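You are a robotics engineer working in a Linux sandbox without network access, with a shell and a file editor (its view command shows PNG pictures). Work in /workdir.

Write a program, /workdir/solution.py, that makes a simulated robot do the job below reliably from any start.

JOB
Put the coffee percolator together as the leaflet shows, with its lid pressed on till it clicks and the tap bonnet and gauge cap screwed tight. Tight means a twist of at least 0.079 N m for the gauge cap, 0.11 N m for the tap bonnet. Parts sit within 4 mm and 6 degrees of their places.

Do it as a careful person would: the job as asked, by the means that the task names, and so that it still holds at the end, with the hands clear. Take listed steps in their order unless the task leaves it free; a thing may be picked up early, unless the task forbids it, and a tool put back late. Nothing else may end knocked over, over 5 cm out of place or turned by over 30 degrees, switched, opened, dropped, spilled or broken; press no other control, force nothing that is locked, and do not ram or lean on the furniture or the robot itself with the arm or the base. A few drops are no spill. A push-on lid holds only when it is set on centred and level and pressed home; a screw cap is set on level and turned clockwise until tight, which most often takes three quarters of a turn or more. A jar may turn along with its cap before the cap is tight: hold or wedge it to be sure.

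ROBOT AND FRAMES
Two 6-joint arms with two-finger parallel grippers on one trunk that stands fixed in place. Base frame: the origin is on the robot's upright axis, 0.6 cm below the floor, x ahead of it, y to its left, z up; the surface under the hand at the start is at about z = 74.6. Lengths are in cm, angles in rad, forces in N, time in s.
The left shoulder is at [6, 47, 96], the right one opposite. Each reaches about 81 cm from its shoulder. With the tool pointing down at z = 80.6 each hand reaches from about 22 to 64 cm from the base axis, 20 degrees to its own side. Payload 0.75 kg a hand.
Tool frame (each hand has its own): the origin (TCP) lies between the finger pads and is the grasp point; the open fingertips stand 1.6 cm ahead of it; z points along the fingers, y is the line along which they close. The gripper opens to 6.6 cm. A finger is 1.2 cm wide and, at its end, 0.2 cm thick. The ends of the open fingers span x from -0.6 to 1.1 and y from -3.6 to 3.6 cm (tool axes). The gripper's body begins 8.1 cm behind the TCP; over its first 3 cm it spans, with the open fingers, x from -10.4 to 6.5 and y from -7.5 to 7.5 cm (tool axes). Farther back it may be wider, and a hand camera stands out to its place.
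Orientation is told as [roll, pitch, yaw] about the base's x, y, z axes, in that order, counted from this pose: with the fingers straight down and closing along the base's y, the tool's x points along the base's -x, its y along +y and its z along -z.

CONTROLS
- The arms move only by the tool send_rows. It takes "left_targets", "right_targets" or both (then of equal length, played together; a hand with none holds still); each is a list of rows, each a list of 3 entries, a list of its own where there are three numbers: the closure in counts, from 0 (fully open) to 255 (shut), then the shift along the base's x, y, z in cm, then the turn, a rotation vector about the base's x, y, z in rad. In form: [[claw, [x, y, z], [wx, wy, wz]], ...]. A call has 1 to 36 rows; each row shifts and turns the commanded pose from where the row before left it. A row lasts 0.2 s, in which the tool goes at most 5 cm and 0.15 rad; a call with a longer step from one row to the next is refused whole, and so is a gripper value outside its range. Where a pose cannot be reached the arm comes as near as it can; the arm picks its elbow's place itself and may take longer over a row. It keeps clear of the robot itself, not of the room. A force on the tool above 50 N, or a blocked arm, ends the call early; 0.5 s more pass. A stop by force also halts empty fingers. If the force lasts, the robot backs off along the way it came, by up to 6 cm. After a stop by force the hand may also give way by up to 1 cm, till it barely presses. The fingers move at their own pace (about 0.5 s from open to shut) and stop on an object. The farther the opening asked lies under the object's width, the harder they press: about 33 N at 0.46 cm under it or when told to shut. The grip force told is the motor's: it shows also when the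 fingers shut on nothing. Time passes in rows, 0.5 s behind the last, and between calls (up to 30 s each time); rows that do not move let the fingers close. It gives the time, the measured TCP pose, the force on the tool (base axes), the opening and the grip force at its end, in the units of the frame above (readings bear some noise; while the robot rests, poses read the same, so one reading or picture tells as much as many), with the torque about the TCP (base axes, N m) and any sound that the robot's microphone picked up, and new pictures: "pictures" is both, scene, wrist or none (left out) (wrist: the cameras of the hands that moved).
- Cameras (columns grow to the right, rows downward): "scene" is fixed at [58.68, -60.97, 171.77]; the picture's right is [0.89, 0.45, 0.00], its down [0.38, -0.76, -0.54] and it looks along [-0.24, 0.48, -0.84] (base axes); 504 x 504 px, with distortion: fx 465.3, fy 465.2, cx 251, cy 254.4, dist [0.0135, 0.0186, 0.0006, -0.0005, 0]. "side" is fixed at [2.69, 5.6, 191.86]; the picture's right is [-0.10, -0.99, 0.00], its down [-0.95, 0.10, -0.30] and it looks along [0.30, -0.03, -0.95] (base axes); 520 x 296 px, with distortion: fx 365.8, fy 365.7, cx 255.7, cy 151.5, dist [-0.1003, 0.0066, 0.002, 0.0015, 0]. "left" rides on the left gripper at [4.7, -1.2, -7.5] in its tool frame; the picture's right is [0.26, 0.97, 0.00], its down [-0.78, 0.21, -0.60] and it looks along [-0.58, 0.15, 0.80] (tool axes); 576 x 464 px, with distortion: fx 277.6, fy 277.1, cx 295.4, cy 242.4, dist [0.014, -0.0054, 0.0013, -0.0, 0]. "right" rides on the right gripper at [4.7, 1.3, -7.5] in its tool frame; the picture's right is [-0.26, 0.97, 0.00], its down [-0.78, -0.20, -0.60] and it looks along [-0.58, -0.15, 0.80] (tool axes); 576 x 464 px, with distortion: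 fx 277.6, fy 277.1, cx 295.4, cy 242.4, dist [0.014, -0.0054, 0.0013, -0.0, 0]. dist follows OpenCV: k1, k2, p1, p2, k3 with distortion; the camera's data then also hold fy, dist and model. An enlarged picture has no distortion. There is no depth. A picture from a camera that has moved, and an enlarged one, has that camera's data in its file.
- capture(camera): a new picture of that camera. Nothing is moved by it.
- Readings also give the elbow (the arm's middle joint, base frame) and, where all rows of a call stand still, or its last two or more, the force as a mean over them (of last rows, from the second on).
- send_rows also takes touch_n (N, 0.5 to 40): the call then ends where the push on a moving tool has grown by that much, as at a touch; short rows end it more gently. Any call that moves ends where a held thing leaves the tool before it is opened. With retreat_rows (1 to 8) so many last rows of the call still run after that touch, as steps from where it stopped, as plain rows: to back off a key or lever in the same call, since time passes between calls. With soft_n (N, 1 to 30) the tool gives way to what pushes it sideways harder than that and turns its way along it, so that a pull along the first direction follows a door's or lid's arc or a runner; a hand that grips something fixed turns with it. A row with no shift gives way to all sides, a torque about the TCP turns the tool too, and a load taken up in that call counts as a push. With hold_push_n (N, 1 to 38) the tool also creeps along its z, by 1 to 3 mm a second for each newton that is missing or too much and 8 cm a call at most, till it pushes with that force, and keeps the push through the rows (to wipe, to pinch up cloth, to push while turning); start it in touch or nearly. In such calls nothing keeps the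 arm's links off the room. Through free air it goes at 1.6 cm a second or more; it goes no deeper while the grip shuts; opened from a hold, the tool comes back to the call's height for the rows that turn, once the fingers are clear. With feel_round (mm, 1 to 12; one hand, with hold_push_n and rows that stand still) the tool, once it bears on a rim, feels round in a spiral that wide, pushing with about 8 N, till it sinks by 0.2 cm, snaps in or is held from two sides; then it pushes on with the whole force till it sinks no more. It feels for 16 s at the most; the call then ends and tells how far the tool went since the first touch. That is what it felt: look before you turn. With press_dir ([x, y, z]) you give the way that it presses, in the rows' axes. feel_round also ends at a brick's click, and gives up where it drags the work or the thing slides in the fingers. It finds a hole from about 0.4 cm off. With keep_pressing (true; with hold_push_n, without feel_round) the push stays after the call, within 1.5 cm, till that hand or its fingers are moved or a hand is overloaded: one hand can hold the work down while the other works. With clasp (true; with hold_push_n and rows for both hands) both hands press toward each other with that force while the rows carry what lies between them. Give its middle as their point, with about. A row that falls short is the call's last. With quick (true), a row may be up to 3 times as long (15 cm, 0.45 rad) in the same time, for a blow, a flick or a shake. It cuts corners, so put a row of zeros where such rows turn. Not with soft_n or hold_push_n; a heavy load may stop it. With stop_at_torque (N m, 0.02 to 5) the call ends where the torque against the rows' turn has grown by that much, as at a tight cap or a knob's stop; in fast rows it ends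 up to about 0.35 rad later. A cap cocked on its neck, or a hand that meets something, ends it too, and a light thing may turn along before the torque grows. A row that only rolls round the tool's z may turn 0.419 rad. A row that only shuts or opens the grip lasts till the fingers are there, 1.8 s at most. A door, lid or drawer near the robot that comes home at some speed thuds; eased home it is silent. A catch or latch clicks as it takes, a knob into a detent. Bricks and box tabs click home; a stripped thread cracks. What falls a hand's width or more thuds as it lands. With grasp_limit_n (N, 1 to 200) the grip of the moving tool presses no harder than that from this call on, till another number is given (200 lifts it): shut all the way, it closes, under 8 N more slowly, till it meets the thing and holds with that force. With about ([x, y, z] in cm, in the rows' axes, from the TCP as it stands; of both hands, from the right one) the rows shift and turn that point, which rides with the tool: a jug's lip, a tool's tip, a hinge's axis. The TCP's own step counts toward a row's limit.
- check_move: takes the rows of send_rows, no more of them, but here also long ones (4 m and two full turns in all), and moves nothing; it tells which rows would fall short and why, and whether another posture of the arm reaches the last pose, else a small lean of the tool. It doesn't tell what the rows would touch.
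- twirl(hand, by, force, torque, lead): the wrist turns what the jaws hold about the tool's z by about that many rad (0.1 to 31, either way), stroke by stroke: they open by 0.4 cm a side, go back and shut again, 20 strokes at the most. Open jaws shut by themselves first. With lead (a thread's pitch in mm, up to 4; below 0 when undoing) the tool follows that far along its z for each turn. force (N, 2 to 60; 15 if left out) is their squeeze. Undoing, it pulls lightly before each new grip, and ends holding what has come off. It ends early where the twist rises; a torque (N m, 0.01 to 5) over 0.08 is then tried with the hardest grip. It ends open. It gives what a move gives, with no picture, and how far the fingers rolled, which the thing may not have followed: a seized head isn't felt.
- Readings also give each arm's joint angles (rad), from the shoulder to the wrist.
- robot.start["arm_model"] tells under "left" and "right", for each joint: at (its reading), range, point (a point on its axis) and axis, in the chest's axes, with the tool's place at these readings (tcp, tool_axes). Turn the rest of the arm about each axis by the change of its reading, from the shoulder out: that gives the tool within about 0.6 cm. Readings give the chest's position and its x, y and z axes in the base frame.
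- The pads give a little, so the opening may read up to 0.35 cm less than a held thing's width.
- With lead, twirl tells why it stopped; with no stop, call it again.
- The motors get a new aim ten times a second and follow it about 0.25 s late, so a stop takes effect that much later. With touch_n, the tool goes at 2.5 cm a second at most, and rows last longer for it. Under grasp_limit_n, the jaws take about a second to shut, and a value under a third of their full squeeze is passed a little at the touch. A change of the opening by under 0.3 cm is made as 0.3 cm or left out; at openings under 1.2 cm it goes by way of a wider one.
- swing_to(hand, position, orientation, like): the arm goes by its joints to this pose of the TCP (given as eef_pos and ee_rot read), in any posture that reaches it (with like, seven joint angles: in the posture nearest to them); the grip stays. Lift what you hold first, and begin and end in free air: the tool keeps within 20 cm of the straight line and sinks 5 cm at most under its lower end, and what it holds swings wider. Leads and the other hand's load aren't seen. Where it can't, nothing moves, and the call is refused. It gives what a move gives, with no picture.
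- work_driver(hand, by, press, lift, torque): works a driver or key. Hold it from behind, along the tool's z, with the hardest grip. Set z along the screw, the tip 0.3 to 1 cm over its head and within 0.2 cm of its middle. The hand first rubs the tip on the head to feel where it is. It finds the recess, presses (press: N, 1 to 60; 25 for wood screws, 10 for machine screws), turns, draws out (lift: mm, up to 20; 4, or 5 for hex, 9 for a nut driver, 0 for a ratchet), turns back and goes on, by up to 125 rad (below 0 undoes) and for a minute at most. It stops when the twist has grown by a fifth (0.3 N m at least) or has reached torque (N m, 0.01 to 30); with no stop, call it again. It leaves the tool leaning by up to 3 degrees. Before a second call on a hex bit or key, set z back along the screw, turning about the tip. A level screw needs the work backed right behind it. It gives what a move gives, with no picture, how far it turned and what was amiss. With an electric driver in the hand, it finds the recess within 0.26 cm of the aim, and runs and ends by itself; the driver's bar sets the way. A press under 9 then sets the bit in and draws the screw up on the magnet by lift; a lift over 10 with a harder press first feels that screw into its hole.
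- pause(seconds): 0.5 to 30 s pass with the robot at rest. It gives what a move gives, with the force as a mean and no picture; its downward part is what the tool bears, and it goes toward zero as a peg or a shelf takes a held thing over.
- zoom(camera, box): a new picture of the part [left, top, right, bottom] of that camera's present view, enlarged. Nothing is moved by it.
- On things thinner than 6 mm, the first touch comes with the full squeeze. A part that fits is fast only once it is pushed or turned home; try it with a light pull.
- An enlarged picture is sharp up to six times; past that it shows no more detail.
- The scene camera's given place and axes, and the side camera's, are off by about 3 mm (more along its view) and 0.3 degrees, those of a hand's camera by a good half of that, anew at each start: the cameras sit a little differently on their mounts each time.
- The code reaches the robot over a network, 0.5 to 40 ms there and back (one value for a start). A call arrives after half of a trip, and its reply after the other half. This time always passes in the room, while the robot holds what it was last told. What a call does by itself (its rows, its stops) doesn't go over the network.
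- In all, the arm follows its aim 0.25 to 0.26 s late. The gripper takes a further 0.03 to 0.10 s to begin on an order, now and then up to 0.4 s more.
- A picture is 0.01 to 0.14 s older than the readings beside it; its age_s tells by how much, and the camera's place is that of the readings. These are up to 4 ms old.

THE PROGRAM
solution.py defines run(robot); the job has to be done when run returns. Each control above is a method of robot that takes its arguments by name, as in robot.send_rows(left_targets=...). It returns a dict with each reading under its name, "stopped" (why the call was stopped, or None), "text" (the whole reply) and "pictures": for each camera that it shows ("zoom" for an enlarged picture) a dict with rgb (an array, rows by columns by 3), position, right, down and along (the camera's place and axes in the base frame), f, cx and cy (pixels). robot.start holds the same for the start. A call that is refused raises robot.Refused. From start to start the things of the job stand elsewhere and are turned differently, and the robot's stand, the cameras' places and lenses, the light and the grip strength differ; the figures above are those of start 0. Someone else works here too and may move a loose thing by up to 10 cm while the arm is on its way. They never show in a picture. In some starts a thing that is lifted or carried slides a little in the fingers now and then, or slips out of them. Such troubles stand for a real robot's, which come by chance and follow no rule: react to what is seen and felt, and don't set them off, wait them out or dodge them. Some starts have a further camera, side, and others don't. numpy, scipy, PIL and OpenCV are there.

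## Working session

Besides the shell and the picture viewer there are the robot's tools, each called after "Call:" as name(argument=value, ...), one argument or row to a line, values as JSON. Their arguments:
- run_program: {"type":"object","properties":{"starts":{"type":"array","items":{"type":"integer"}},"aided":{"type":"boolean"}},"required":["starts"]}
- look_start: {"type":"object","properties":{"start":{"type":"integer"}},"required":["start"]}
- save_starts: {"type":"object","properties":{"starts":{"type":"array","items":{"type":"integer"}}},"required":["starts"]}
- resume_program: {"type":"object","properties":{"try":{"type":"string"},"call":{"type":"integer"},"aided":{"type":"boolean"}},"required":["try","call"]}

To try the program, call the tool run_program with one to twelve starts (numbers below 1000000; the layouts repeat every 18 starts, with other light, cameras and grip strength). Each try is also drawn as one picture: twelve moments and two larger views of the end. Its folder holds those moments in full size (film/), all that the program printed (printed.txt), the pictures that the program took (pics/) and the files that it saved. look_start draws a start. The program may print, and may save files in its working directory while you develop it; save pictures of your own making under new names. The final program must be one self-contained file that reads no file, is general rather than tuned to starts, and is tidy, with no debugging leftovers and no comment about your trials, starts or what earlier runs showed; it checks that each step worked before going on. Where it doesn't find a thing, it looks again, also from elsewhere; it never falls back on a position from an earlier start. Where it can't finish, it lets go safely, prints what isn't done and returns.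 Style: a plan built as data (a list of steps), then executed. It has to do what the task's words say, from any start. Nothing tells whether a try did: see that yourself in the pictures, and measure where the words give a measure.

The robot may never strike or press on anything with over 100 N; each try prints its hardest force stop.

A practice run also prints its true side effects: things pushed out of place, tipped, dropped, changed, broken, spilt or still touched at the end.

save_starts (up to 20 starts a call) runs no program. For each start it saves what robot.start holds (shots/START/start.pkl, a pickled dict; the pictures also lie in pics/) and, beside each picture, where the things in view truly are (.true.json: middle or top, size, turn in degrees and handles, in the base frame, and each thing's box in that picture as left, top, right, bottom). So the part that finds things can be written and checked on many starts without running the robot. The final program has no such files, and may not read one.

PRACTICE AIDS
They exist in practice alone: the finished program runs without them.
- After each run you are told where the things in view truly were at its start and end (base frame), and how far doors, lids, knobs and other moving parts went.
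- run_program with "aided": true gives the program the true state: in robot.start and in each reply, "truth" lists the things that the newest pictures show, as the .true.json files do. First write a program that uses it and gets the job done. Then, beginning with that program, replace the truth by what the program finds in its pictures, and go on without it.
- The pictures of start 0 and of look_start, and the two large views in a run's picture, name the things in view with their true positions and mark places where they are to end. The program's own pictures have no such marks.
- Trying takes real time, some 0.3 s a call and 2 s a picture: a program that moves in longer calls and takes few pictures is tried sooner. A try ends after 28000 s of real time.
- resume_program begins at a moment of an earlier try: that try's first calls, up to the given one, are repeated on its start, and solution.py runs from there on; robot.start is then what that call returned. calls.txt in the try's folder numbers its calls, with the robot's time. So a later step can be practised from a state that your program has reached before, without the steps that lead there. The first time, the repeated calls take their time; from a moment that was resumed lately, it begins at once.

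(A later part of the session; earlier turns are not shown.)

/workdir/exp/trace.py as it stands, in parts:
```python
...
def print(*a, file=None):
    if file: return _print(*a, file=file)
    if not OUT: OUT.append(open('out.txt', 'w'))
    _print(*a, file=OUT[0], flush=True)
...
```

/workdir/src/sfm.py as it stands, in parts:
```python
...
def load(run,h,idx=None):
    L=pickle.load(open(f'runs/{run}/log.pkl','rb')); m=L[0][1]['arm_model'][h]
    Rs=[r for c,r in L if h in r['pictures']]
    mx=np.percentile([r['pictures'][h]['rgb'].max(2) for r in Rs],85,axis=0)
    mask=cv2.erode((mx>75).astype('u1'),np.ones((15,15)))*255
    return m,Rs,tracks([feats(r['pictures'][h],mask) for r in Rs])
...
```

View /workdir/runs/049_start1006/film.png

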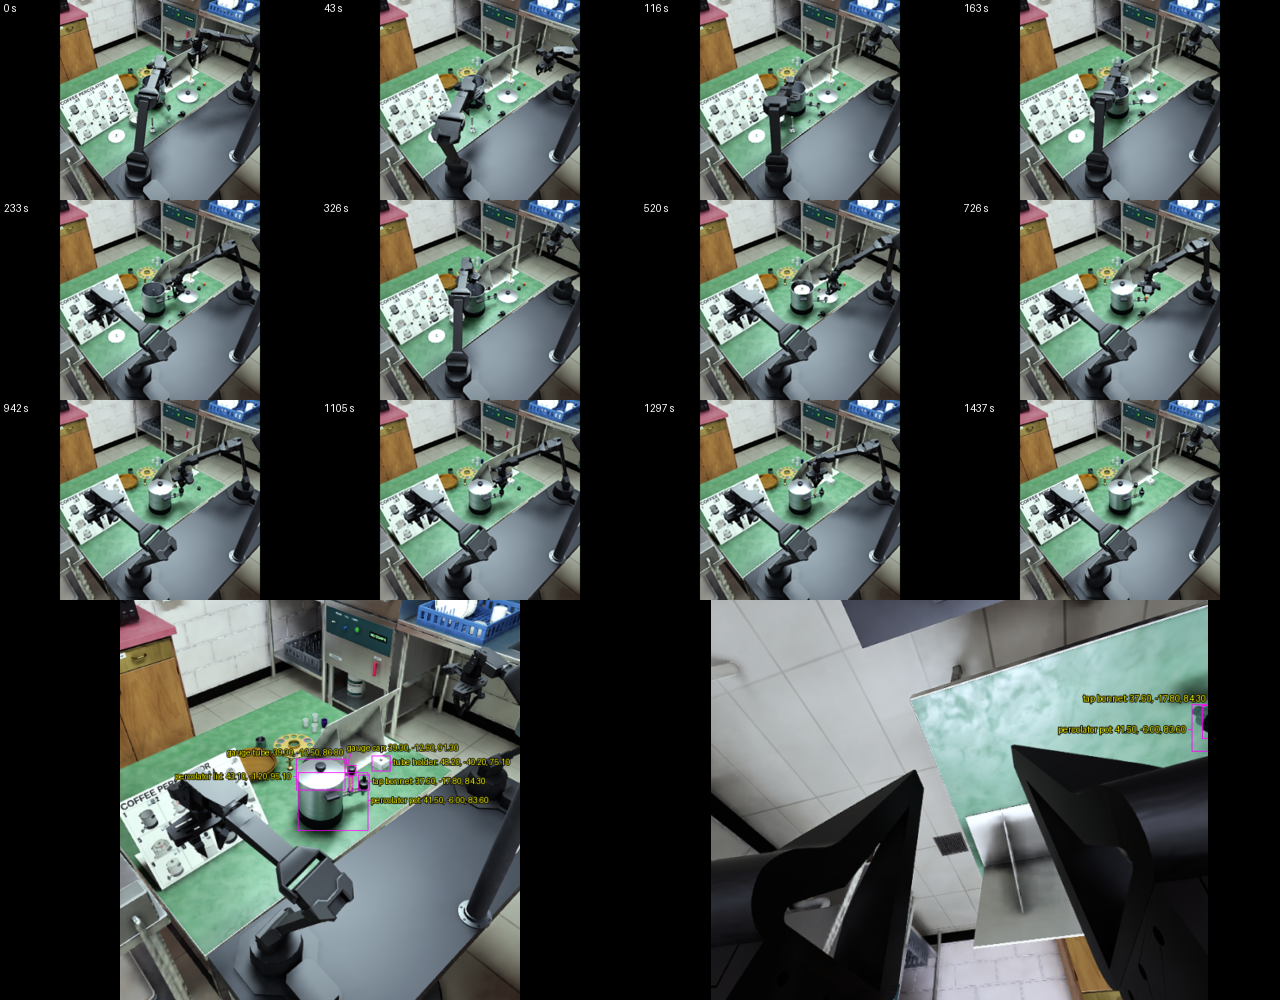

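Call:
run_program(
  starts=[1010,1011,1012,1013,1014,1015,1016,1017,1018,1019],
  aided=false,
)

```text
start 1010: the program ran to its end; ended at 1517 s after 728 calls; force stops 0; side effects: none; picture: runs/050_start1010/film.png
truly, at the start (base frame, cm): percolator pot middle [49.1, -5.3, 84.1], turned 86.0 degrees; pump stem middle [28.7, 19.0, 80.9], turned 144.0 degrees; stem spring middle [31.3, 7.2, 75.2], turned -128.0 degrees; coffee basket middle [39.9, 13.3, 76.4], turned -93.0 degrees; water spreader middle [35.7, 36.8, 74.8], turned 31.0 degrees; gauge tube middle [41.5, -43.8, 79.8], turned -93.0 degrees; tap seal middle [26.1, 7.0, 75.2], turned 140.0 degrees; percolator lid middle [33.9, -29.5, 76.4], turned 91.0 degrees; gauge cap middle [34.0, -45.6, 75.2], turned -57.0 degrees; tap bonnet middle [33.8, -52.5, 75.9], turned 180.0 degrees; leaflet middle [57.7, 32.9, 87.4], turned -91.0 degrees; tube holder middle [41.5, -43.8, 75.6], turned -93.0 degrees; leaflet middle [56.1, -41.1, 87.4], turned 89.0 degrees; brass cross middle [67.1, -15.0, 77.2], turned 89.0 degrees
truly, at the end (base frame, cm): percolator pot middle [33.0, -12.9, 84.1], turned 20.0 degrees; pump stem middle [31.2, -8.1, 86.9], turned -3.0 degrees; coffee basket middle [31.3, -8.2, 89.1], turned 123.0 degrees; water spreader middle [31.2, -8.2, 92.0], turned 156.0 degrees; gauge tube middle [35.4, -19.4, 87.3], turned 152.0 degrees; tap seal middle [37.3, -24.6, 82.8], turned 116.0 degrees; percolator lid middle [31.2, -8.1, 95.6], turned -143.0 degrees; gauge cap middle [35.4, -19.4, 91.8], turned 54.0 degrees; tap bonnet middle [37.3, -24.5, 84.8], turned -40.0 degrees; tube holder middle [41.7, -43.8, 75.6], turned -93.0 degrees; leaflet middle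 [56.1, -41.1, 87.4], turned 89.0 degrees; stand mixer plug middle [33.5, 90.2, 99.1], turned 89.0 degrees; stand mixer cord middle [38.5, 87.3, 92.9]
truly, parts that move: stand mixer head turns from 0 (shut) to 50 (open) degrees: -0 at the start, -0 to -0 on the way, -0 at the end; stand mixer beater turns from 0 (shut) to 180 (open) degrees: 0 at the start, 0 to 0 on the way, 0 at the end
Done: find the pot and its parts.
Done: stand the pump stem in the well.
Done: slide the spring onto the stem.
Trouble while trying to slide the basket onto the stem: the coffee basket is no longer where it was seen
Done: slide the basket onto the stem.
Done: lay the spreader on the basket.
Done: press the lid on till it clicks.
Done: push the seal into the tap.
Done: screw the tap bonnet tight.
Done: slide the gauge tube into its sockets.
Done: screw the gauge cap tight.
Done: take the hands away.

start 1011: the program ran to its end; ended at 1444 s after 693 calls; force stops 0; side effects: none; picture: runs/050_start1011/film.png
truly, at the start (base frame, cm): percolator pot middle [53.0, -0.1, 84.8], turned -92.0 degrees; pump stem middle [34.0, 33.2, 81.6], turned -170.0 degrees; stem spring middle [35.2, 22.6, 75.9], turned 110.0 degrees; coffee basket middle [45.3, 23.0, 77.1], turned -66.0 degrees; water spreader middle [41.1, 45.1, 75.5], turned -15.0 degrees; gauge tube middle [45.3, -40.6, 80.5], turned -105.0 degrees; tap seal middle [42.5, -46.9, 75.9], turned 112.0 degrees; percolator lid middle [42.7, -24.3, 77.1], turned 87.0 degrees; gauge cap middle [33.0, -39.6, 75.9], turned 97.0 degrees; tap bonnet middle [28.9, -27.6, 76.6], turned -128.0 degrees; tube holder middle [45.3, -40.6, 76.3], turned -105.0 degrees; leaflet middle [61.7, -38.7, 88.1],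 turned 87.0 degrees
truly, at the end (base frame, cm): percolator pot middle [37.4, -5.0, 84.8], turned -22.0 degrees; pump stem middle [39.3, -0.3, 87.6], turned -88.0 degrees; coffee basket middle [39.4, -0.2, 89.8], turned -86.0 degrees; water spreader middle [39.4, -0.2, 92.7], turned 69.0 degrees; gauge tube middle [34.8, -11.3, 88.0], turned -142.0 degrees; tap seal middle [32.7, -16.5, 83.6], turned 60.0 degrees; percolator lid middle [39.3, -0.3, 96.3], turned -142.0 degrees; gauge cap middle [34.7, -11.4, 92.5], turned -93.0 degrees; tap bonnet middle [32.7, -16.4, 85.5], turned 159.0 degrees; tube holder middle [45.2, -40.6, 76.3], turned -105.0 degrees
Done: find the pot and its parts.
Done: stand the pump stem in the well.
Done: slide the spring onto the stem.
Done: slide the basket onto the stem.
Done: lay the spreader on the basket.
Done: press the lid on till it clicks.
Done: push the seal into the tap.
Trouble while trying to screw the tap bonnet tight: the tap bonnet can't be put down the way it sits in the fingers
Done: screw the tap bonnet tight.
Done: slide the gauge tube into its sockets.
Done: screw the gauge cap tight.
Done: take the hands away.

start 1012: the program ran to its end; ended at 1661 s after 600 calls; force stops 0; side effects: perc bonnet on the floor; picture: runs/050_start1012/film.png
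truly, at the start (base frame, cm): percolator pot middle [58.2, 6.0, 84.2], turned 92.0 degrees; pump stem middle [34.4, 24.1, 81.0], turned 119.0 degrees; stem spring middle [40.3, 16.1, 75.3], turned 173.0 degrees; coffee basket middle [47.0, 27.5, 76.5], turned 178.0 degrees; water spreader middle [41.3, 47.8, 74.9], turned 99.0 degrees; gauge tube middle [51.0, -30.4, 79.9], turned -83.0 degrees; tap seal middle [39.6, 3.8, 75.3], turned -34.0 degrees; percolator lid middle [43.1, -17.4, 76.5], turned 98.0 degrees; gauge cap middle [50.7, -41.3, 75.3], turned 14.0 degrees; tap bonnet middle [39.8, -3.9, 76.0], turned 171.0 degrees; tube holder middle [51.0, -30.4, 75.7], turned -83.0 degrees; leaflet middle [66.1, 42.5, 87.5], turned -85.0 degrees
truly, at the end (base frame, cm): percolator pot middle [38.3, 7.4, 84.2], turned -33.0 degrees; pump stem middle [41.1, 11.7, 87.0], turned -47.0 degrees; coffee basket middle [41.1, 11.6, 89.1], turned 155.0 degrees; water spreader middle [41.1, 11.6, 92.1], turned -134.0 degrees; gauge tube middle [51.0, -30.4, 79.9], turned -83.0 degrees; tap seal middle [31.5, -2.9, 83.2], turned -103.0 degrees; percolator lid middle [41.2, 11.7, 95.7], turned -15.0 degrees; gauge cap middle [50.7, -41.3, 75.3], turned 14.0 degrees; tap bonnet middle [-4.0, -32.9, 1.8], turned 77.0 degrees
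Done: find the pot and its parts.
Done: stand the pump stem in the well.
Done: slide the spring onto the stem.
Done: slide the basket onto the stem.
Done: lay the spreader on the basket.
Done: press the lid on till it clicks.
Done: push the seal into the tap.
Trouble while trying to screw the tap bonnet tight: the tap bonnet is no longer where it was seen
Trouble while trying to screw the tap bonnet tight: no hand can take the tap bonnet the way it lies
Trouble while trying to screw the tap bonnet tight: the tap bonnet is not to be seen on the table
Trouble while trying to screw the tap bonnet tight: the tap bonnet is not to be seen on the table
Trouble while trying to screw the tap bonnet tight: the tap bonnet is not to be seen on the table
Trouble while trying to screw the tap bonnet tight: the tap bonnet is not to be seen on the table
Trouble while trying to screw the tap bonnet tight: the tap bonnet is not to be seen on the table
Trouble while trying to screw the tap bonnet tight: no hand can take the tap bonnet the way it lies
Trouble while trying to screw the tap bonnet tight: the tap bonnet is not to be seen on the table
Done: take the hands away.
Not done: screw the tap bonnet tight; slide the gauge tube into its sockets; screw the gauge cap tight.

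start 1013: the program ran to its end; ended at 1326 s after 678 calls; force stops 0; side effects: none; picture: runs/050_start1013/film.png
truly, at the start (base frame, cm): percolator pot middle [52.4, 5.1, 84.4], turned -85.0 degrees; pump stem middle [34.0, -2.9, 81.2], turned -136.0 degrees; stem spring middle [28.2, 20.2, 75.5], turned 165.0 degrees; coffee basket middle [38.8, 23.1, 76.7], turned -1.0 degrees; water spreader middle [37.2, 39.5, 75.1], turned 163.0 degrees; gauge tube middle [47.9, -38.7, 80.1], turned -106.0 degrees; tap seal middle [32.7, -39.1, 75.5], turned 40.0 degrees; percolator lid middle [44.5, -22.0, 76.7], turned 91.0 degrees; gauge cap middle [47.2, -45.2, 75.5], turned 156.0 degrees; tap bonnet middle [31.3, -21.4, 76.2], turned -55.0 degrees; tube holder middle [47.9, -38.7, 75.9], turned -106.0 degrees; leaflet middle [65.3, -33.5, 87.7], turned 93.0 degrees; leaflet middle [60.9, 40.3, 87.7], turned -89.0 degrees
truly, at the end (base frame, cm): percolator pot middle [37.2, -5.4, 84.4], turned -34.0 degrees; pump stem middle [40.1, -1.2, 87.2], turned -174.0 degrees; coffee basket middle [40.2, -1.2, 89.4], turned 84.0 degrees; water spreader middle [40.2, -1.1, 92.3], turned -22.0 degrees; gauge tube middle [33.4, -11.1, 87.6], turned -137.0 degrees; tap seal middle [30.3, -15.8, 83.2], turned 154.0 degrees; percolator lid middle [40.1, -1.2, 95.9], turned -171.0 degrees; gauge cap middle [33.4, -11.1, 92.1], turned -35.0 degrees; tap bonnet middle [30.3, -15.7, 85.1], turned 161.0 degrees; tube holder middle [47.8, -38.7, 75.9], turned -106.0 degrees
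Done: find the pot and its parts.
Done: stand the pump stem in the well.
Done: slide the spring onto the stem.
Done: slide the basket onto the stem.
Done: lay the spreader on the basket.
Done: press the lid on till it clicks.
Done: push the seal into the tap.
Done: screw the tap bonnet tight.
Done: slide the gauge tube into its sockets.
Done: screw the gauge cap tight.
Done: take the hands away.

start 1014: the program ran to its end; ended at 1515 s after 762 calls; force stops 0; side effects: none; picture: runs/050_start1014/film.png
truly, at the start (base frame, cm): percolator pot middle [56.0, -11.4, 84.0], turned -84.0 degrees; pump stem middle [40.0, 7.7, 80.7], turned -63.0 degrees; stem spring middle [37.7, 15.4, 75.1], turned 114.0 degrees; coffee basket middle [51.6, 10.6, 76.2], turned -82.0 degrees; water spreader middle [47.7, 26.6, 74.7], turned -39.0 degrees; gauge tube middle [57.4, -54.2, 79.7], turned -68.0 degrees; tap seal middle [38.7, -21.8, 75.1], turned 93.0 degrees; percolator lid middle [52.1, -33.9, 76.3], turned 93.0 degrees; gauge cap middle [43.8, -51.6, 75.1], turned -32.0 degrees; tap bonnet middle [39.7, -29.0, 75.8], turned 97.0 degrees
truly, at the end (base frame, cm): percolator pot middle [44.6, -8.7, 84.0], turned -3.0 degrees; pump stem middle [45.0, -3.5, 86.7], turned 18.0 degrees; stem spring middle [45.0, -3.5, 85.6], turned -173.0 degrees; coffee basket middle [45.0, -3.5, 88.9], turned -60.0 degrees; water spreader middle [45.0, -3.5, 91.9], turned -104.0 degrees; gauge tube middle [44.3, -15.5, 87.2], turned -121.0 degrees; tap seal middle [44.0, -21.0, 82.7], turned -17.0 degrees; percolator lid middle [44.9, -3.6, 95.5], turned 57.0 degrees; gauge cap middle [44.3, -15.6, 91.7], turned 119.0 degrees; tap bonnet middle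 [44.0, -21.0, 84.7], turned 178.0 degrees; stand mixer plug middle [42.2, 83.2, 99.0], turned 93.0 degrees; stand mixer cord middle [47.3, 80.6, 92.8]
Done: find the pot and its parts.
Done: stand the pump stem in the well.
Done: slide the spring onto the stem.
Done: slide the basket onto the stem.
Done: lay the spreader on the basket.
Done: press the lid on till it clicks.
Done: push the seal into the tap.
Done: screw the tap bonnet tight.
Done: slide the gauge tube into its sockets.
Done: screw the gauge cap tight.
Done: take the hands away.

start 1015: the program ran to its end; ended at 1740 s after 815 calls; force stops 0; side effects: none; picture: runs/050_start1015/film.png
truly, at the start (base frame, cm): percolator pot middle [47.2, -12.0, 83.0], turned -92.0 degrees; pump stem middle [28.5, 3.6, 79.8], turned 134.0 degrees; stem spring middle [45.3, 23.3, 74.1], turned 123.0 degrees; coffee basket middle [40.8, 6.7, 75.3], turned -88.0 degrees; water spreader middle [34.2, 19.8, 73.7], turned -9.0 degrees; gauge tube middle [33.7, -54.7, 78.7], turned -63.0 degrees; tap seal middle [28.8, -8.5, 74.1], turned -22.0 degrees; percolator lid middle [38.8, -36.3, 75.3], turned 90.0 degrees; gauge cap middle [25.9, -35.7, 74.1], turned 26.0 degrees; tap bonnet middle [26.9, -17.5, 74.8], turned 130.0 degrees; leaflet middle [57.8, 23.9, 86.3], turned -90.0 degrees; brass cross middle [69.2, -23.7, 76.1], turned 90.0 degrees; leaflet middle [58.4, -49.9, 86.3], turned 90.0 degrees; tube holder middle [33.7, -54.7, 74.5], turned -63.0 degrees
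truly, at the end (base frame, cm): percolator pot middle [33.9, -1.1, 83.0], turned -103.0 degrees; pump stem middle [39.0, -2.2, 85.8], turned 115.0 degrees; stem spring middle [39.0, -2.2, 84.6], turned 99.0 degrees; coffee basket middle [39.0, -2.3, 88.0], turned -79.0 degrees; water spreader middle [39.0, -2.3, 90.9], turned 114.0 degrees; gauge tube middle [27.3, 0.4, 86.3], turned 140.0 degrees; tap seal middle [21.9, 1.6, 81.8], turned -81.0 degrees; percolator lid middle [39.0, -2.2, 94.6], turned -117.0 degrees; gauge cap middle [27.2, 0.4, 90.8], turned -107.0 degrees; tap bonnet middle [21.9, 1.6, 83.8], turned 173.0 degrees; stand mixer plug middle [34.8, 81.2, 98.0], turned 90.0 degrees; tube holder middle [33.8, -54.7, 74.5], turned -63.0 degrees; stand mixer cord middle [39.7, 78.3, 91.8]; stand mixer middle [61.2, 73.1, 101.7], turned 90.0 degrees; stand mixer head middle [60.2, 73.1, 119.1], turned to -0.0 degrees (shut 0.0, open 50.0)
truly, parts that move: stand mixer head turns from 0 (shut) to 50 (open) degrees: -0 at the start, -0 to -0 on the way, -0 at the end; stand mixer beater turns from 0 (shut) to 180 (open) degrees: 0 at the start, 0 to 0 on the way, 0 at the end
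Done: find the pot and its parts.
Done: stand the pump stem in the well.
Done: slide the spring onto the stem.
Done: slide the basket onto the stem.
Trouble while trying to lay the spreader on the basket: the water spreader is no longer where it was seen
Done: lay the spreader on the basket.
Done: press the lid on till it clicks.
Done: push the seal into the tap.
Trouble while trying to screw the tap bonnet tight: the tap bonnet is no longer where it was seen
Done: screw the tap bonnet tight.
Done: slide the gauge tube into its sockets.
Done: screw the gauge cap tight.
Done: take the hands away.

start 1016: the program ran to its end; ended at 1696 s after 795 calls; force stops 0; side effects: none; picture: runs/050_start1016/film.png
truly, at the start (base frame, cm): percolator pot middle [54.6, -4.9, 84.6], turned -91.0 degrees; pump stem middle [35.2, 14.4, 81.3], turned -39.0 degrees; stem spring middle [33.7, -6.0, 75.7], turned -68.0 degrees; coffee basket middle [47.0, 16.1, 76.8], turned -69.0 degrees; water spreader middle [38.5, 34.0, 75.3], turned -131.0 degrees; gauge tube middle [44.9, -46.3, 80.3], turned -73.0 degrees; tap seal middle [38.8, -42.7, 75.7], turned -91.0 degrees; percolator lid middle [45.0, -26.9, 76.9], turned 89.0 degrees; gauge cap middle [30.7, -24.9, 75.7], turned -88.0 degrees; tap bonnet middle [36.7, -53.6, 76.4], turned -19.0 degrees; tube holder middle [44.9, -46.3, 76.1], turned -73.0 degrees; leaflet middle [66.0, -40.6, 87.8], turned 92.0 degrees; leaflet middle [64.5, 33.4, 87.8], turned -88.0 degrees
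truly, at the end (base frame, cm): percolator pot middle [41.4, -5.2, 84.6], turned -40.0 degrees; pump stem middle [44.7, -1.2, 87.3], turned 52.0 degrees; stem spring middle [44.7, -1.2, 86.1], turned -38.0 degrees; coffee basket middle [44.8, -1.2, 89.5], turned -80.0 degrees; water spreader middle [44.8, -1.2, 92.4], turned 101.0 degrees; gauge tube middle [37.0, -10.5, 87.8], turned 99.0 degrees; tap seal middle [33.5, -14.6, 83.3], turned -171.0 degrees; percolator lid middle [44.7, -1.2, 96.1], turned 17.0 degrees; gauge cap middle [37.0, -10.4, 92.3], turned 27.0 degrees; tap bonnet middle [33.5, -14.6, 85.3], turned -171.0 degrees; tube holder middle [44.8, -46.3, 76.1], turned -73.0 degrees; stand mixer plug middle [37.9, 89.6, 99.6], turned 92.0 degrees
truly, parts that move: stand mixer head turns from 0 (shut) to 50 (open) degrees: -0 at the start, -0 to -0 on the way, -0 at the end
Done: find the pot and its parts.
Done: stand the pump stem in the well.
Trouble while trying to slide the spring onto the stem: the stem spring is no longer where it was seen
Done: slide the spring onto the stem.
Done: slide the basket onto the stem.
Done: lay the spreader on the basket.
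Trouble while trying to press the lid on till it clicks: stopped in row 6 (right hand): the held thing left the tool; the commanded pose is now the measured one
Done: press the lid on till it clicks.
Done: push the seal into the tap.
Done: screw the tap bonnet tight.
Done: slide the gauge tube into its sockets.
Done: screw the gauge cap tight.
Done: take the hands away.

start 1017: the program ran to its end; ended at 1369 s after 684 calls; force stops 0; side effects: none; picture: runs/050_start1017/film.png
truly, at the start (base frame, cm): percolator pot middle [46.0, 1.8, 83.6], turned -86.0 degrees; pump stem middle [27.3, 8.5, 80.3], turned -105.0 degrees; stem spring middle [43.8, 44.3, 74.7], turned 4.0 degrees; coffee basket middle [35.4, 20.6, 75.8], turned -99.0 degrees; water spreader middle [33.0, 34.5, 74.3], turned -80.0 degrees; gauge tube middle [38.1, -37.7, 79.3], turned -88.0 degrees; tap seal middle [29.5, -16.0, 74.7], turned 55.0 degrees; percolator lid middle [41.3, -21.7, 75.9], turned 94.0 degrees; gauge cap middle [30.1, -29.2, 74.7], turned 172.0 degrees; tap bonnet middle [30.0, -37.0, 75.4], turned -75.0 degrees; leaflet middle [57.1, 40.2, 86.8], turned -86.0 degrees; tube holder middle [38.1, -37.7, 75.1], turned -88.0 degrees
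truly, at the end (base frame, cm): percolator pot middle [35.8, -4.4, 83.6], turned -54.0 degrees; pump stem middle [40.0, -1.3, 86.3], turned 165.0 degrees; stem spring middle [40.0, -1.3, 85.2], turned -96.0 degrees; coffee basket middle [40.0, -1.3, 88.5], turned -20.0 degrees; water spreader middle [40.0, -1.3, 91.5], turned 105.0 degrees; gauge tube middle [30.3, -8.4, 86.8], turned 33.0 degrees; tap seal middle [25.8, -11.6, 82.3], turned 112.0 degrees; percolator lid middle [40.0, -1.4, 95.1], turned -9.0 degrees; gauge cap middle [30.3, -8.4, 91.3], turned -23.0 degrees; tap bonnet middle [25.8, -11.7, 84.3], turned 152.0 degrees; tube holder middle [38.2, -37.7, 75.1], turned -88.0 degrees; leaflet middle [57.1, 40.2, 86.8], turned -86.0 degrees
Done: find the pot and its parts.
Done: stand the pump stem in the well.
Done: slide the spring onto the stem.
Done: slide the basket onto the stem.
Done: lay the spreader on the basket.
Done: press the lid on till it clicks.
Done: push the seal into the tap.
Done: screw the tap bonnet tight.
Done: slide the gauge tube into its sockets.
Done: screw the gauge cap tight.
Done: take the hands away.

start 1018: the program ran to its end; ended at 1871 s after 878 calls; force stops 0; side effects: none; picture: runs/050_start1018/film.png
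truly, at the start (base frame, cm): percolator pot middle [55.9, -5.8, 83.7], turned -87.0 degrees; pump stem middle [33.6, 15.4, 80.5], turned 180.0 degrees; stem spring middle [31.7, 2.7, 74.8], turned 43.0 degrees; coffee basket middle [47.1, 12.9, 76.0], turned -91.0 degrees; water spreader middle [40.3, 32.8, 74.4], turned 131.0 degrees; gauge tube middle [49.8, -49.5, 79.4], turned -85.0 degrees; tap seal middle [34.7, -5.8, 74.8], turned 92.0 degrees; percolator lid middle [46.2, -30.1, 76.0], turned 92.0 degrees; gauge cap middle [39.5, -42.7, 74.8], turned -13.0 degrees; tap bonnet middle [32.6, -26.0, 75.5], turned -165.0 degrees; leaflet middle [64.0, 31.2, 87.0], turned -88.0 degrees
truly, at the end (base frame, cm): percolator pot middle [42.2, -9.8, 83.7], turned -26.0 degrees; pump stem middle [44.5, -5.2, 86.5], turned -92.0 degrees; stem spring middle [44.5, -5.1, 85.3], turned 121.0 degrees; coffee basket middle [44.5, -5.2, 88.7], turned -49.0 degrees; water spreader middle [44.5, -5.2, 91.6], turned -106.0 degrees; gauge tube middle [39.3, -16.0, 86.9], turned 174.0 degrees; tap seal middle [36.9, -20.8, 82.5], turned -109.0 degrees; percolator lid middle [44.5, -5.1, 95.2], turned -116.0 degrees; gauge cap middle [39.3, -15.9, 91.4], turned 170.0 degrees; tap bonnet middle [36.9, -20.9, 84.4], turned 93.0 degrees; tube holder middle [49.8, -49.5, 75.2], turned -85.0 degrees; stand mixer cord middle [41.8, 84.4, 92.5]
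truly, parts that move: stand mixer beater turns from 0 (shut) to 180 (open) degrees: 0 at the start, 0 to 0 on the way, 0 at the end
Done: find the pot and its parts.
Trouble while trying to stand the pump stem in the well: stopped in row 4 (left hand): the held thing left the tool; the commanded pose is now the measured one
Done: stand the pump stem in the well.
Done: slide the spring onto the stem.
Trouble while trying to slide the basket onto the stem: stopped in row 6 (left hand): the held thing left the tool; the commanded pose is now the measured one
Done: slide the basket onto the stem.
Done: lay the spreader on the basket.
Done: press the lid on till it clicks.
Done: push the seal into the tap.
Done: screw the tap bonnet tight.
Done: slide the gauge tube into its sockets.
Done: screw the gauge cap tight.
Done: take the hands away.

start 1019: the program ran to its end; ended at 1400 s after 738 calls; force stops 0; side effects: none; picture: runs/050_start1019/film.png
truly, at the start (base frame, cm): percolator pot middle [52.7, -1.0, 84.6], turned -100.0 degrees; pump stem middle [33.2, 5.3, 81.4], turned -10.0 degrees; stem spring middle [51.5, 26.6, 75.7], turned -91.0 degrees; coffee basket middle [40.0, 25.7, 76.9], turned 156.0 degrees; water spreader middle [40.2, 43.3, 75.3], turned -122.0 degrees; gauge tube middle [38.1, -42.0, 80.3], turned -98.0 degrees; tap seal middle [37.9, 15.1, 75.7], turned -60.0 degrees; percolator lid middle [43.6, -25.9, 76.9], turned 94.0 degrees; gauge cap middle [47.7, -50.9, 75.7], turned -36.0 degrees; tap bonnet middle [30.9, -20.3, 76.4], turned 95.0 degrees; tube holder middle [38.1, -42.0, 76.1], turned -98.0 degrees
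truly, at the end (base frame, cm): percolator pot middle [38.0, -1.8, 84.6], turned -36.0 degrees; pump stem middle [40.9, 2.4, 87.4], turned -44.0 degrees; stem spring middle [40.9, 2.4, 86.2], turned -141.0 degrees; coffee basket middle [40.9, 2.4, 89.6], turned -85.0 degrees; water spreader middle [40.9, 2.4, 92.5], turned -3.0 degrees; gauge tube middle [33.9, -7.3, 87.8], turned -157.0 degrees; percolator lid middle [41.0, 2.4, 96.1], turned -106.0 degrees; gauge cap middle [34.0, -7.4, 92.3], turned -59.0 degrees; tap bonnet middle [30.7, -11.8, 85.3], turned -174.0 degrees; tube holder middle [38.1, -42.0, 76.1], turned -98.0 degrees
Done: find the pot and its parts.
Done: stand the pump stem in the well.
Done: slide the spring onto the stem.
Done: slide the basket onto the stem.
Done: lay the spreader on the basket.
Done: press the lid on till it clicks.
Done: push the seal into the tap.
Done: screw the tap bonnet tight.
Done: slide the gauge tube into its sockets.
Done: screw the gauge cap tight.
Done: take the hands away.
```

```bash
cd /workdir; ls runs/050_start1012/film; ls runs/050_start1012/pics | wc -l;  ls runs/050_start1012/pics | grep png | sed -n '1,400p' | tr '\n' ' ' | sed 's/\.png//g; s/_zoom/z/g; s/_left/l/g; s/_right/r/g' | cut -c1-2500; echo; awk '$1>=330 && $1<=470{printf "%s:%s%s ", $1, $2, substr($4,1,1)}' runs/050_start1012/calls.txt
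```

```text
00_0s.png
01_43s.png
02_118s.png
03_180s.png
04_260s.png
05_363s.png
06_508s.png
07_707s.png
08_972s.png
09_1169s.png
10_1418s.png
11_1661s.png
774
000l 000r 000_scene 000_side 002l 002r 004l 004r 005l 005r 007l 007r 008l 008r 010l 010r 011l 011r 013l 013r 015l 015r 016l 016r 018l 018r 019l 019r 021l 021r 022l 022r 027z 031z 035z 052r 053l 057l 058z 060l 061z 064z 066z 068z 072z 077z 078l 079z 102l 104l 105z 108l 109z 110l 114l 115z 117l 118z 123z 125z 128z 131z 137z 138l 139z 166l 169l 170z 172l 173z 174l 176l 177z 179l 180z 183z 185z 187z 191z 192l 196l 197z 200z 226l 228l 229z 231l 232z 233l 237l 238z 241l 242z 245z 247z 249z 252z 253l 257l 258z 261z 280l 282l 283z 285l 286z 291z 294z 299z 308r 310z 312z 314z 321r 322r 326r 327z 329r 330z 332z 334z 338z 341z 342r 346r 347z 350z 370r 372r 373z 376r 377z 380z 382z 388z 404l 405r 409r 410z 412r 413z 416z 418z 420z 423z 428z 429r 430z 464r 466r 467z 469r 470z 472z 474z 476z 488r 491z 493z 495z 498z 501z 514z 521l 521r 522l 522r 523l 523r 525l 525r 526l 526r 527l 527r 528l 528r 529l 529r 530l 530r 531l 531r 532l 532r 533l 533r 534l 534r 535l 535r 539l 539r 540l 540r 541l 541r 542l 542r 543l 543r 544l 544r 545l 545r 546l 546r 547l 547r 548l 548r 549l 549r 550l 550r 551l 551r 552l 552r 556l 556r 557l 557r 558l 558r 559l 559r 560l 560r 561l 561r 562l 562r 564l 564r 565l 565r 566l 566r 567l 567r 568l 568r 569l 569r 570l 570r 574l 574r 575l 575r 576l 576r 577l 577r 578l 578r 579l 579r 580l 580r 581l 581r 582l 582r 583l 583r 584l 584r 585l 585r 586l 586r 587l 587r 591l 591r 592l 592r 593l 593r 594l 594r 595l 595r 596l 596r 597l 597r 598l 598r 599l 599r 600l 600r 601l 601r 602l 602r 603l 603r 604l 604r 608l 608r 609l 609r 610l 610r 611l 611r 612l 612r 613l 613r 614l 614r 615l 615r 616l 616r 617l 617r 618l 618r 619l 619r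 620l 620r 621l 621r 625l 625r 626l 626r 627l 627r 628l 628r 629l 629r 630l 630r 631l 631r 632l 632r 633l 633r 634l 634r 635l 635r 636l 636r 637l 637r 638l 638r 642l 642r 643l 643r 644l 644r 645l 645r 646l 646r 647l 647r 648l 648r 649l 649r 650l 650r 651l 651r 652l 652r 653l 653r 654l 654r 655l 655r 

330:638.2c 331:640.0s 332:640.0c 333:640.0z 334:641.8s 335:643.5s 336:643.5c 337:643.5z 338:659.1s 339:665.5s 340:665.5z 341:667.6s 342:667.6z 343:669.8s 344:670.9s 345:672.1s 346:673.2s 347:673.2z 348:675.4s 349:676.7s 350:678.0s 351:679.4s 352:680.7s 353:682.0s 354:683.4s 355:684.7s 356:686.0s 357:687.3s 358:688.6s 359:690.0s 360:691.3s 361:693.4s 362:695.0s 363:695.0c 364:697.2c 365:701.3s 366:707.5s 367:707.5c 368:707.5z 369:709.9s 370:709.9c 371:709.9z 372:712.1s 373:713.6s 374:713.7z 375:716.1s 376:716.1z 377:718.0s 378:718.0z 379:719.7s 380:721.9s 381:721.9z 382:724.3s 383:728.0s 384:735.7s 385:738.3s 386:738.3z 387:738.4c 388:738.4z 389:740.0s 390:741.1s 391:742.8s 392:744.5s 393:746.2s 394:748.0s 395:749.7s 396:751.4s 397:753.1s 398:754.9s 399:756.6s 400:758.3s 401:759.8s 402:767.6s 403:769.1s 404:776.9s 405:778.6s 406:786.4s 407:788.1s 408:795.8s 409:797.5s 410:805.3s 411:807.0s 412:814.7s 413:822.4s 414:830.1s 415:837.9s 416:839.2s 417:840.5s 418:842.6s 419:842.7c 420:844.5s 421:844.5c 422:844.6z 423:846.6s 424:846.6c 425:846.6z 426:857.3s 427:857.3z 428:859.8s 429:859.8z 430:862.2s 431:862.2z 432:864.3s 433:865.6s 434:866.9s 435:868.4s 436:869.7s 437:871.0s 438:872.3s 439:873.7s 440:875.8s 441:877.3s 442:877.3c 443:896.5s 444:898.8s 445:898.8z 446:901.3s 447:901.3z 448:903.4s 449:903.4z 450:905.2s 451:907.4s 452:907.4z 453:910.9s 454:918.2s 455:918.3z 456:919.9s 457:922.0s 458:923.7s 459:925.4s 460:927.2s 461:928.9s 462:930.2s 463:932.3s 464:937.1s 465:943.7s 466:945.2s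 467:945.2z 468:946.7s 469:948.2s 470:949.8s 
```

View /workdir/runs/050_start1012/film.png

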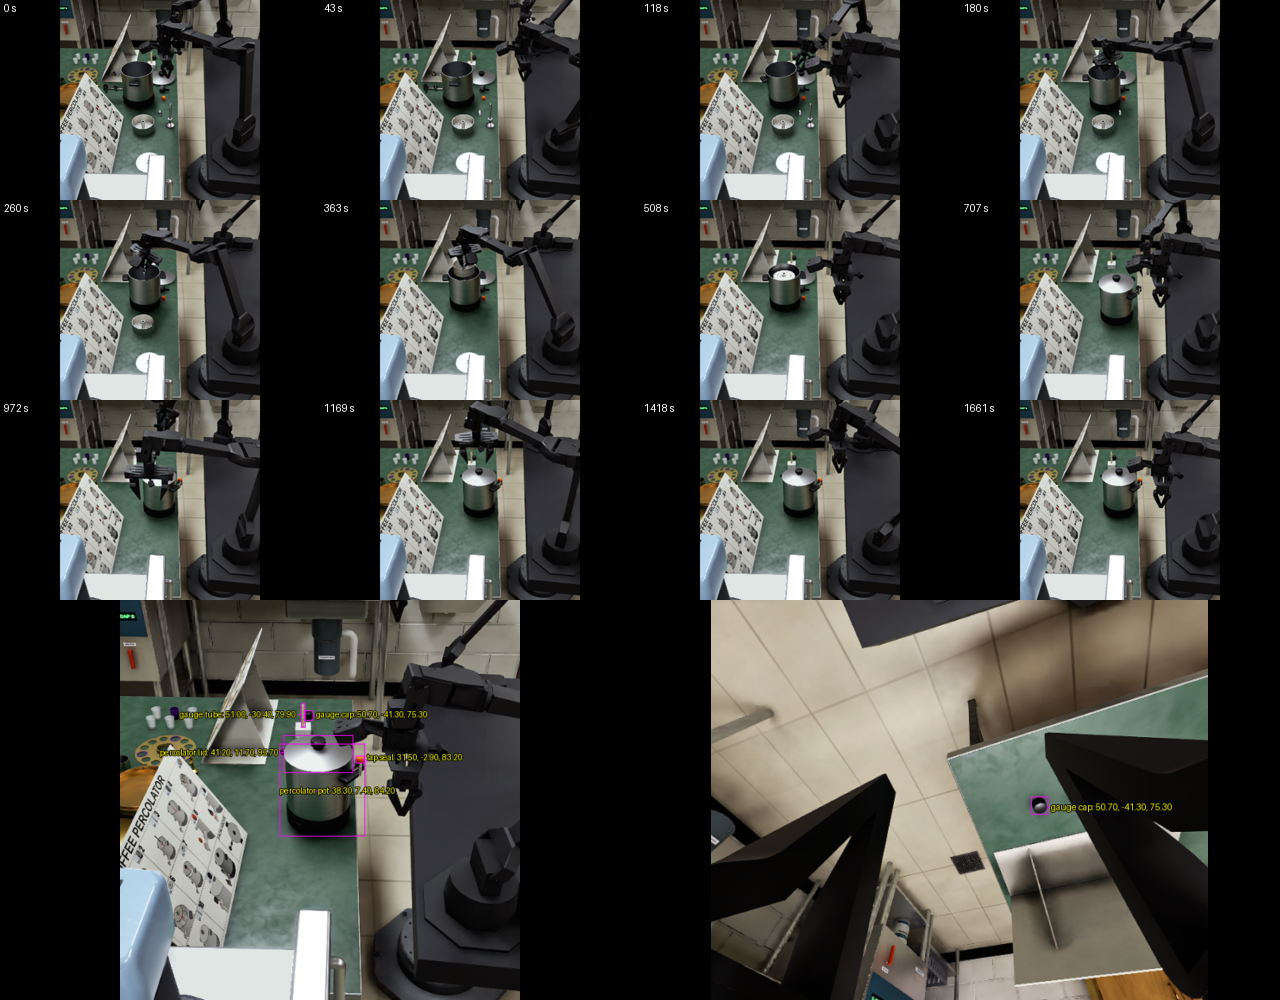

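```bash
cd /workdir; P=runs/050_start1012/pics; python3 mont.py 6 0.42 $(for n in 280 282 291 294 299 308 310 312 314 321 322 326 329 332 334 338 342 346 370 372 376 380 382 388 404 405 409 412 416 418 420 429 464 466 469 472; do ls $P/${n}_*.png; done); cat mont.py | head -20
```

```text
import sys,glob
from PIL import Image, ImageDraw
def mont(files,out,cols=3,scale=1.0,label=True):
    ims=[Image.open(f).convert('RGB') if isinstance(f,str) else Image.fromarray(f) for f in files]
    ims=[i.resize((int(i.width*scale),int(i.height*scale)),Image.LANCZOS) for i in ims]
    w=max(i.width for i in ims); h=max(i.height for i in ims); cols=min(cols,len(ims))
    M=Image.new('RGB',(w*cols,h*((len(ims)+cols-1)//cols)))
    for k,i in enumerate(ims):
        M.paste(i,(k%cols*w,k//cols*h))
        if label and isinstance(files[k],str): ImageDraw.Draw(M).text((k%cols*w+2,k//cols*h+2),files[k].split('/')[-1][:-4],fill=(255,255,0))
    M.save(out)
if __name__=='__main__':
    mont(sys.argv[3:],'v/a.png',int(sys.argv[1]),float(sys.argv[2]))
```

View /workdir/v/a.png

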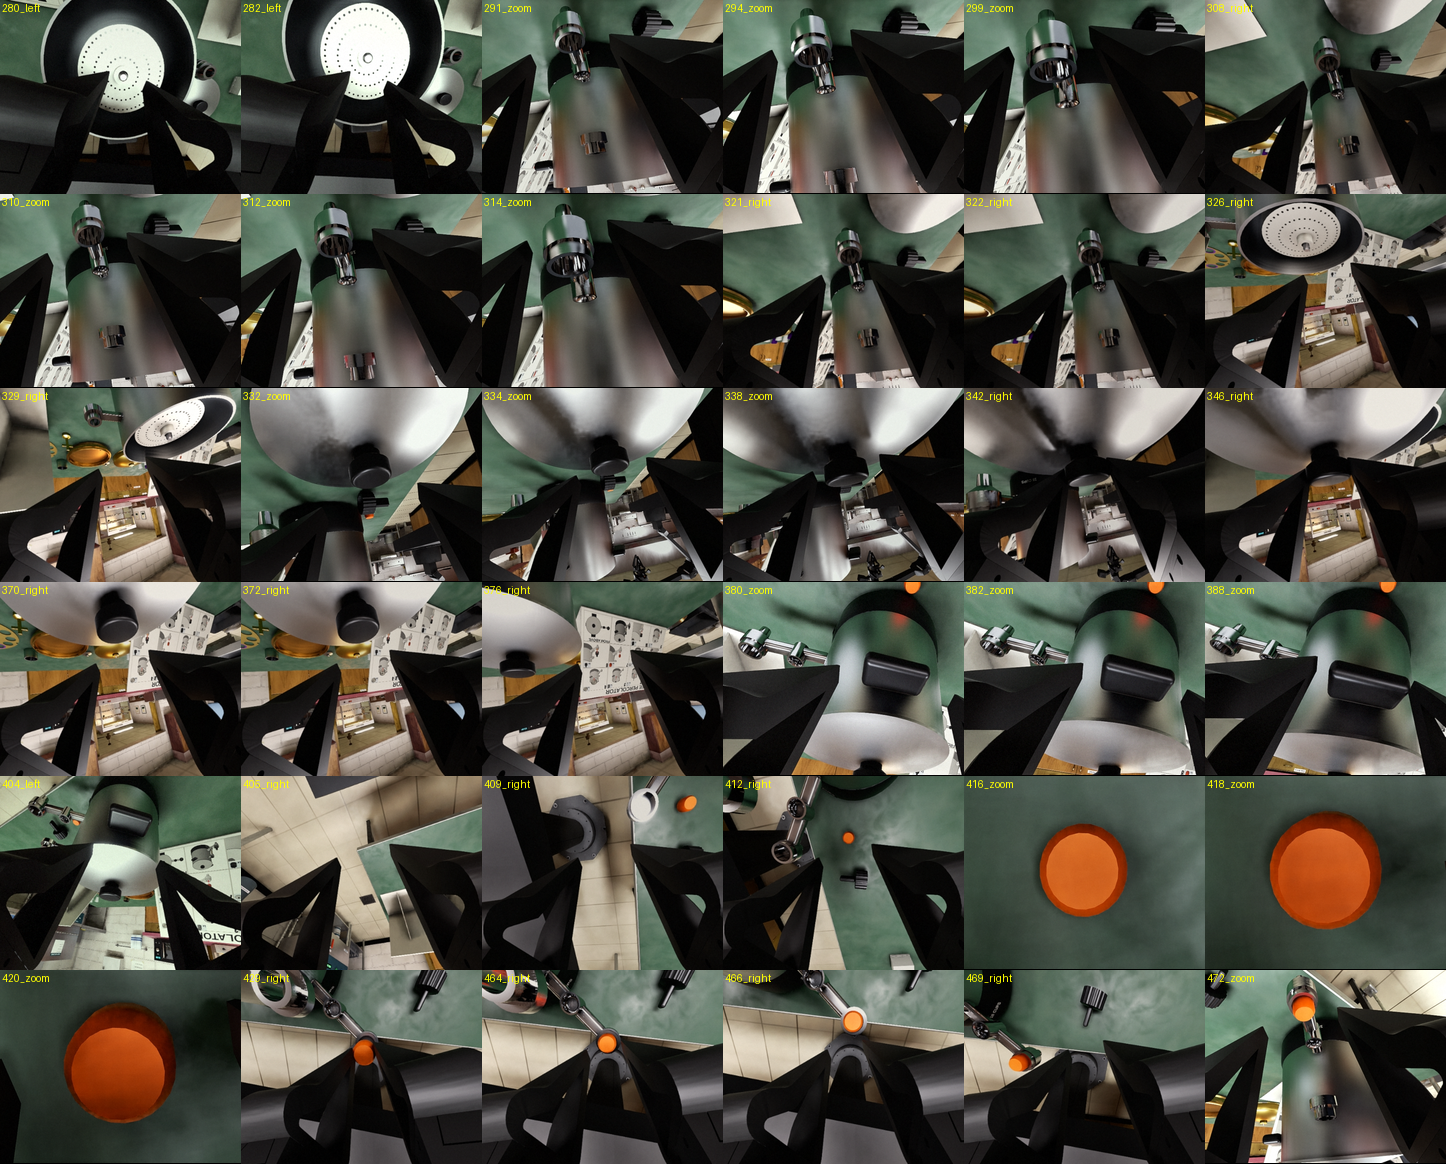

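```bash
cd /workdir; P=runs/050_start1012/pics; python3 mont.py 4 0.55 $(for n in 476 488 491 493 495 498 501 514; do ls $P/${n}_*.png; done); python3 - <<'EOF'
import json,glob,numpy as np
for n in (488,491,493,495,498,501,514):
    f=glob.glob(f'/workdir/runs/050_start1012/pics/{n}_*.json')[0]; j=json.load(open(f)); print(n,np.round(j['position'],1),np.round(j['along'],2))
EOF
```

```text
488 [27.4 -7.9 94.5] [ 0.54  0.55 -0.64]
491 [44.4 -8.9 89.8] [-0.52  0.32 -0.79]
493 [44.8 -7.6 86.5] [-0.52  0.3  -0.8 ]
495 [44.8 -6.9 84.2] [-0.51  0.29 -0.81]
498 [44.9 -6.8 87.8] [-0.51  0.29 -0.81]
501 [36.5 -4.9 88.8] [ 0.26 -0.64 -0.72]
514 [ 43.7 -22.6  79.1] [-0.49  0.87  0.03]
```

View /workdir/v/a.png

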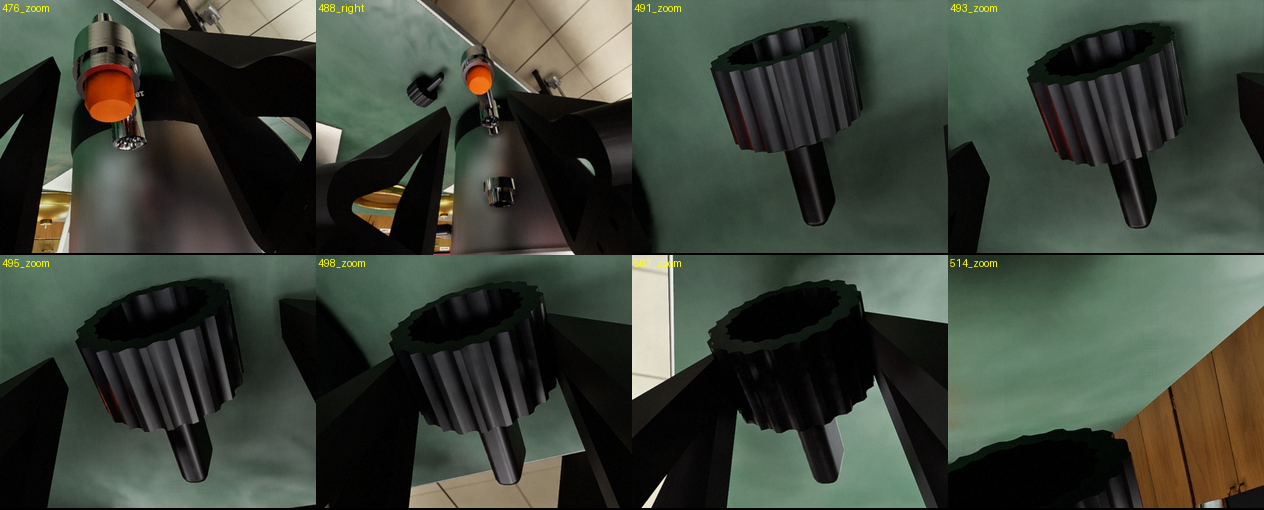

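```bash
cd /workdir; cp solution.py /tmp/final_049.py; awk '$1>=460 && $1<=480{printf "%s:%s%s ", $1, $2, substr($4,1,1)}' runs/050_start1012/calls.txt; cat > solution.py <<'EOF'
def run(robot):
    for k in range(4):
        r = robot.capture(camera="scene"); r2 = robot.capture(camera="right")
        for q in (r, r2):
            print(k, [(t['centre'], t['yaw'], t['tilt']) for t in q.get('truth', []) if t['name'] == 'tap bonnet'])
        r = robot.pause(seconds=2)
    print(r['right_eef_pos'], r['right_ee_rot'], r['right_gripper_width'])
EOF
```

```text
460:927.2s 461:928.9s 462:930.2s 463:932.3s 464:937.1s 465:943.7s 466:945.2s 467:945.2z 468:946.7s 469:948.2s 470:949.8s 471:951.3s 472:958.1s 473:959.8s 474:963.9s 475:968.1s 476:972.0s 477:975.4s 478:979.1s 479:981.9s 480:986.0s 
```

Call:
resume_program(
  try="050_start1012",
  call=463,
  aided=true,
)

```text
start 1012: the program ran to its end; ended at 943 s after 12 calls; force stops 0; side effects: perc bonnet is still touched; picture: runs/051_start1012/film.png
truly, at the start (base frame, cm): percolator pot middle [58.2, 6.0, 84.2], turned 92.0 degrees; pump stem middle [34.4, 24.1, 81.0], turned 119.0 degrees; stem spring middle [40.3, 16.1, 75.3], turned 173.0 degrees; coffee basket middle [47.0, 27.5, 76.5], turned 178.0 degrees; water spreader middle [41.3, 47.8, 74.9], turned 99.0 degrees; gauge tube middle [51.0, -30.4, 79.9], turned -83.0 degrees; tap seal middle [39.6, 3.8, 75.3], turned -34.0 degrees; percolator lid middle [43.1, -17.4, 76.5], turned 98.0 degrees; gauge cap middle [50.7, -41.3, 75.3], turned 14.0 degrees; tap bonnet middle [39.8, -3.9, 76.0], turned 171.0 degrees; tube holder middle [51.0, -30.4, 75.7], turned -83.0 degrees; leaflet middle [66.1, 42.5, 87.5], turned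 -85.0 degrees
truly, at the end (base frame, cm): percolator pot middle [38.3, 7.4, 84.2], turned -33.0 degrees; pump stem middle [41.1, 11.7, 87.0], turned -47.0 degrees; stem spring middle [41.0, 11.6, 85.8], turned 62.0 degrees; coffee basket middle [41.1, 11.6, 89.1], turned 155.0 degrees; water spreader middle [41.1, 11.6, 92.1], turned -134.0 degrees; gauge tube middle [51.0, -30.4, 79.9], turned -83.0 degrees; tap seal middle [31.5, -2.9, 83.2], turned -103.0 degrees; percolator lid middle [41.2, 11.7, 95.7], turned -15.0 degrees; gauge cap middle [50.7, -41.3, 75.3], turned 14.0 degrees; tap bonnet middle [38.3, -11.3, 80.0], turned -152.0 degrees; tube holder middle [51.0, -30.4, 75.7], turned -83.0 degrees; leaflet middle [71.2, -31.3, 87.5], turned 95.0 degrees; brass cross middle [79.8, -4.4, 77.3], turned 95.0 degrees
0 [([38.3, -11.3, 80.0], -152.0, 90)]
0 [([38.3, -11.3, 80.0], -152.0, 90)]
1 [([38.3, -11.3, 80.0], -152.0, 90)]
1 [([38.3, -11.3, 80.0], -152.0, 90)]
2 [([38.3, -11.3, 80.0], -152.0, 90)]
2 [([38.3, -11.3, 80.0], -152.0, 90)]
3 [([38.3, -11.3, 80.0], -152.0, 90)]
3 [([38.3, -11.3, 80.0], -152.0, 90)]
[38.79, -10.06, 80.93] [-0.009, -0.115, -0.916] 4.69
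```

```bash
cd /workdir; ls runs/051_start1012/pics | grep png | tr '\n' ' ' | tail -c 400; P=runs/051_start1012/pics; python3 mont.py 2 0.9 $(ls $P/*_right.png | tail -1) runs/050_start1012/pics/501_zoom.png
```

```text
512_scene.png 513_right.png 515_scene.png 516_right.png 518_scene.png 519_right.png 521_scene.png 522_right.png 
```

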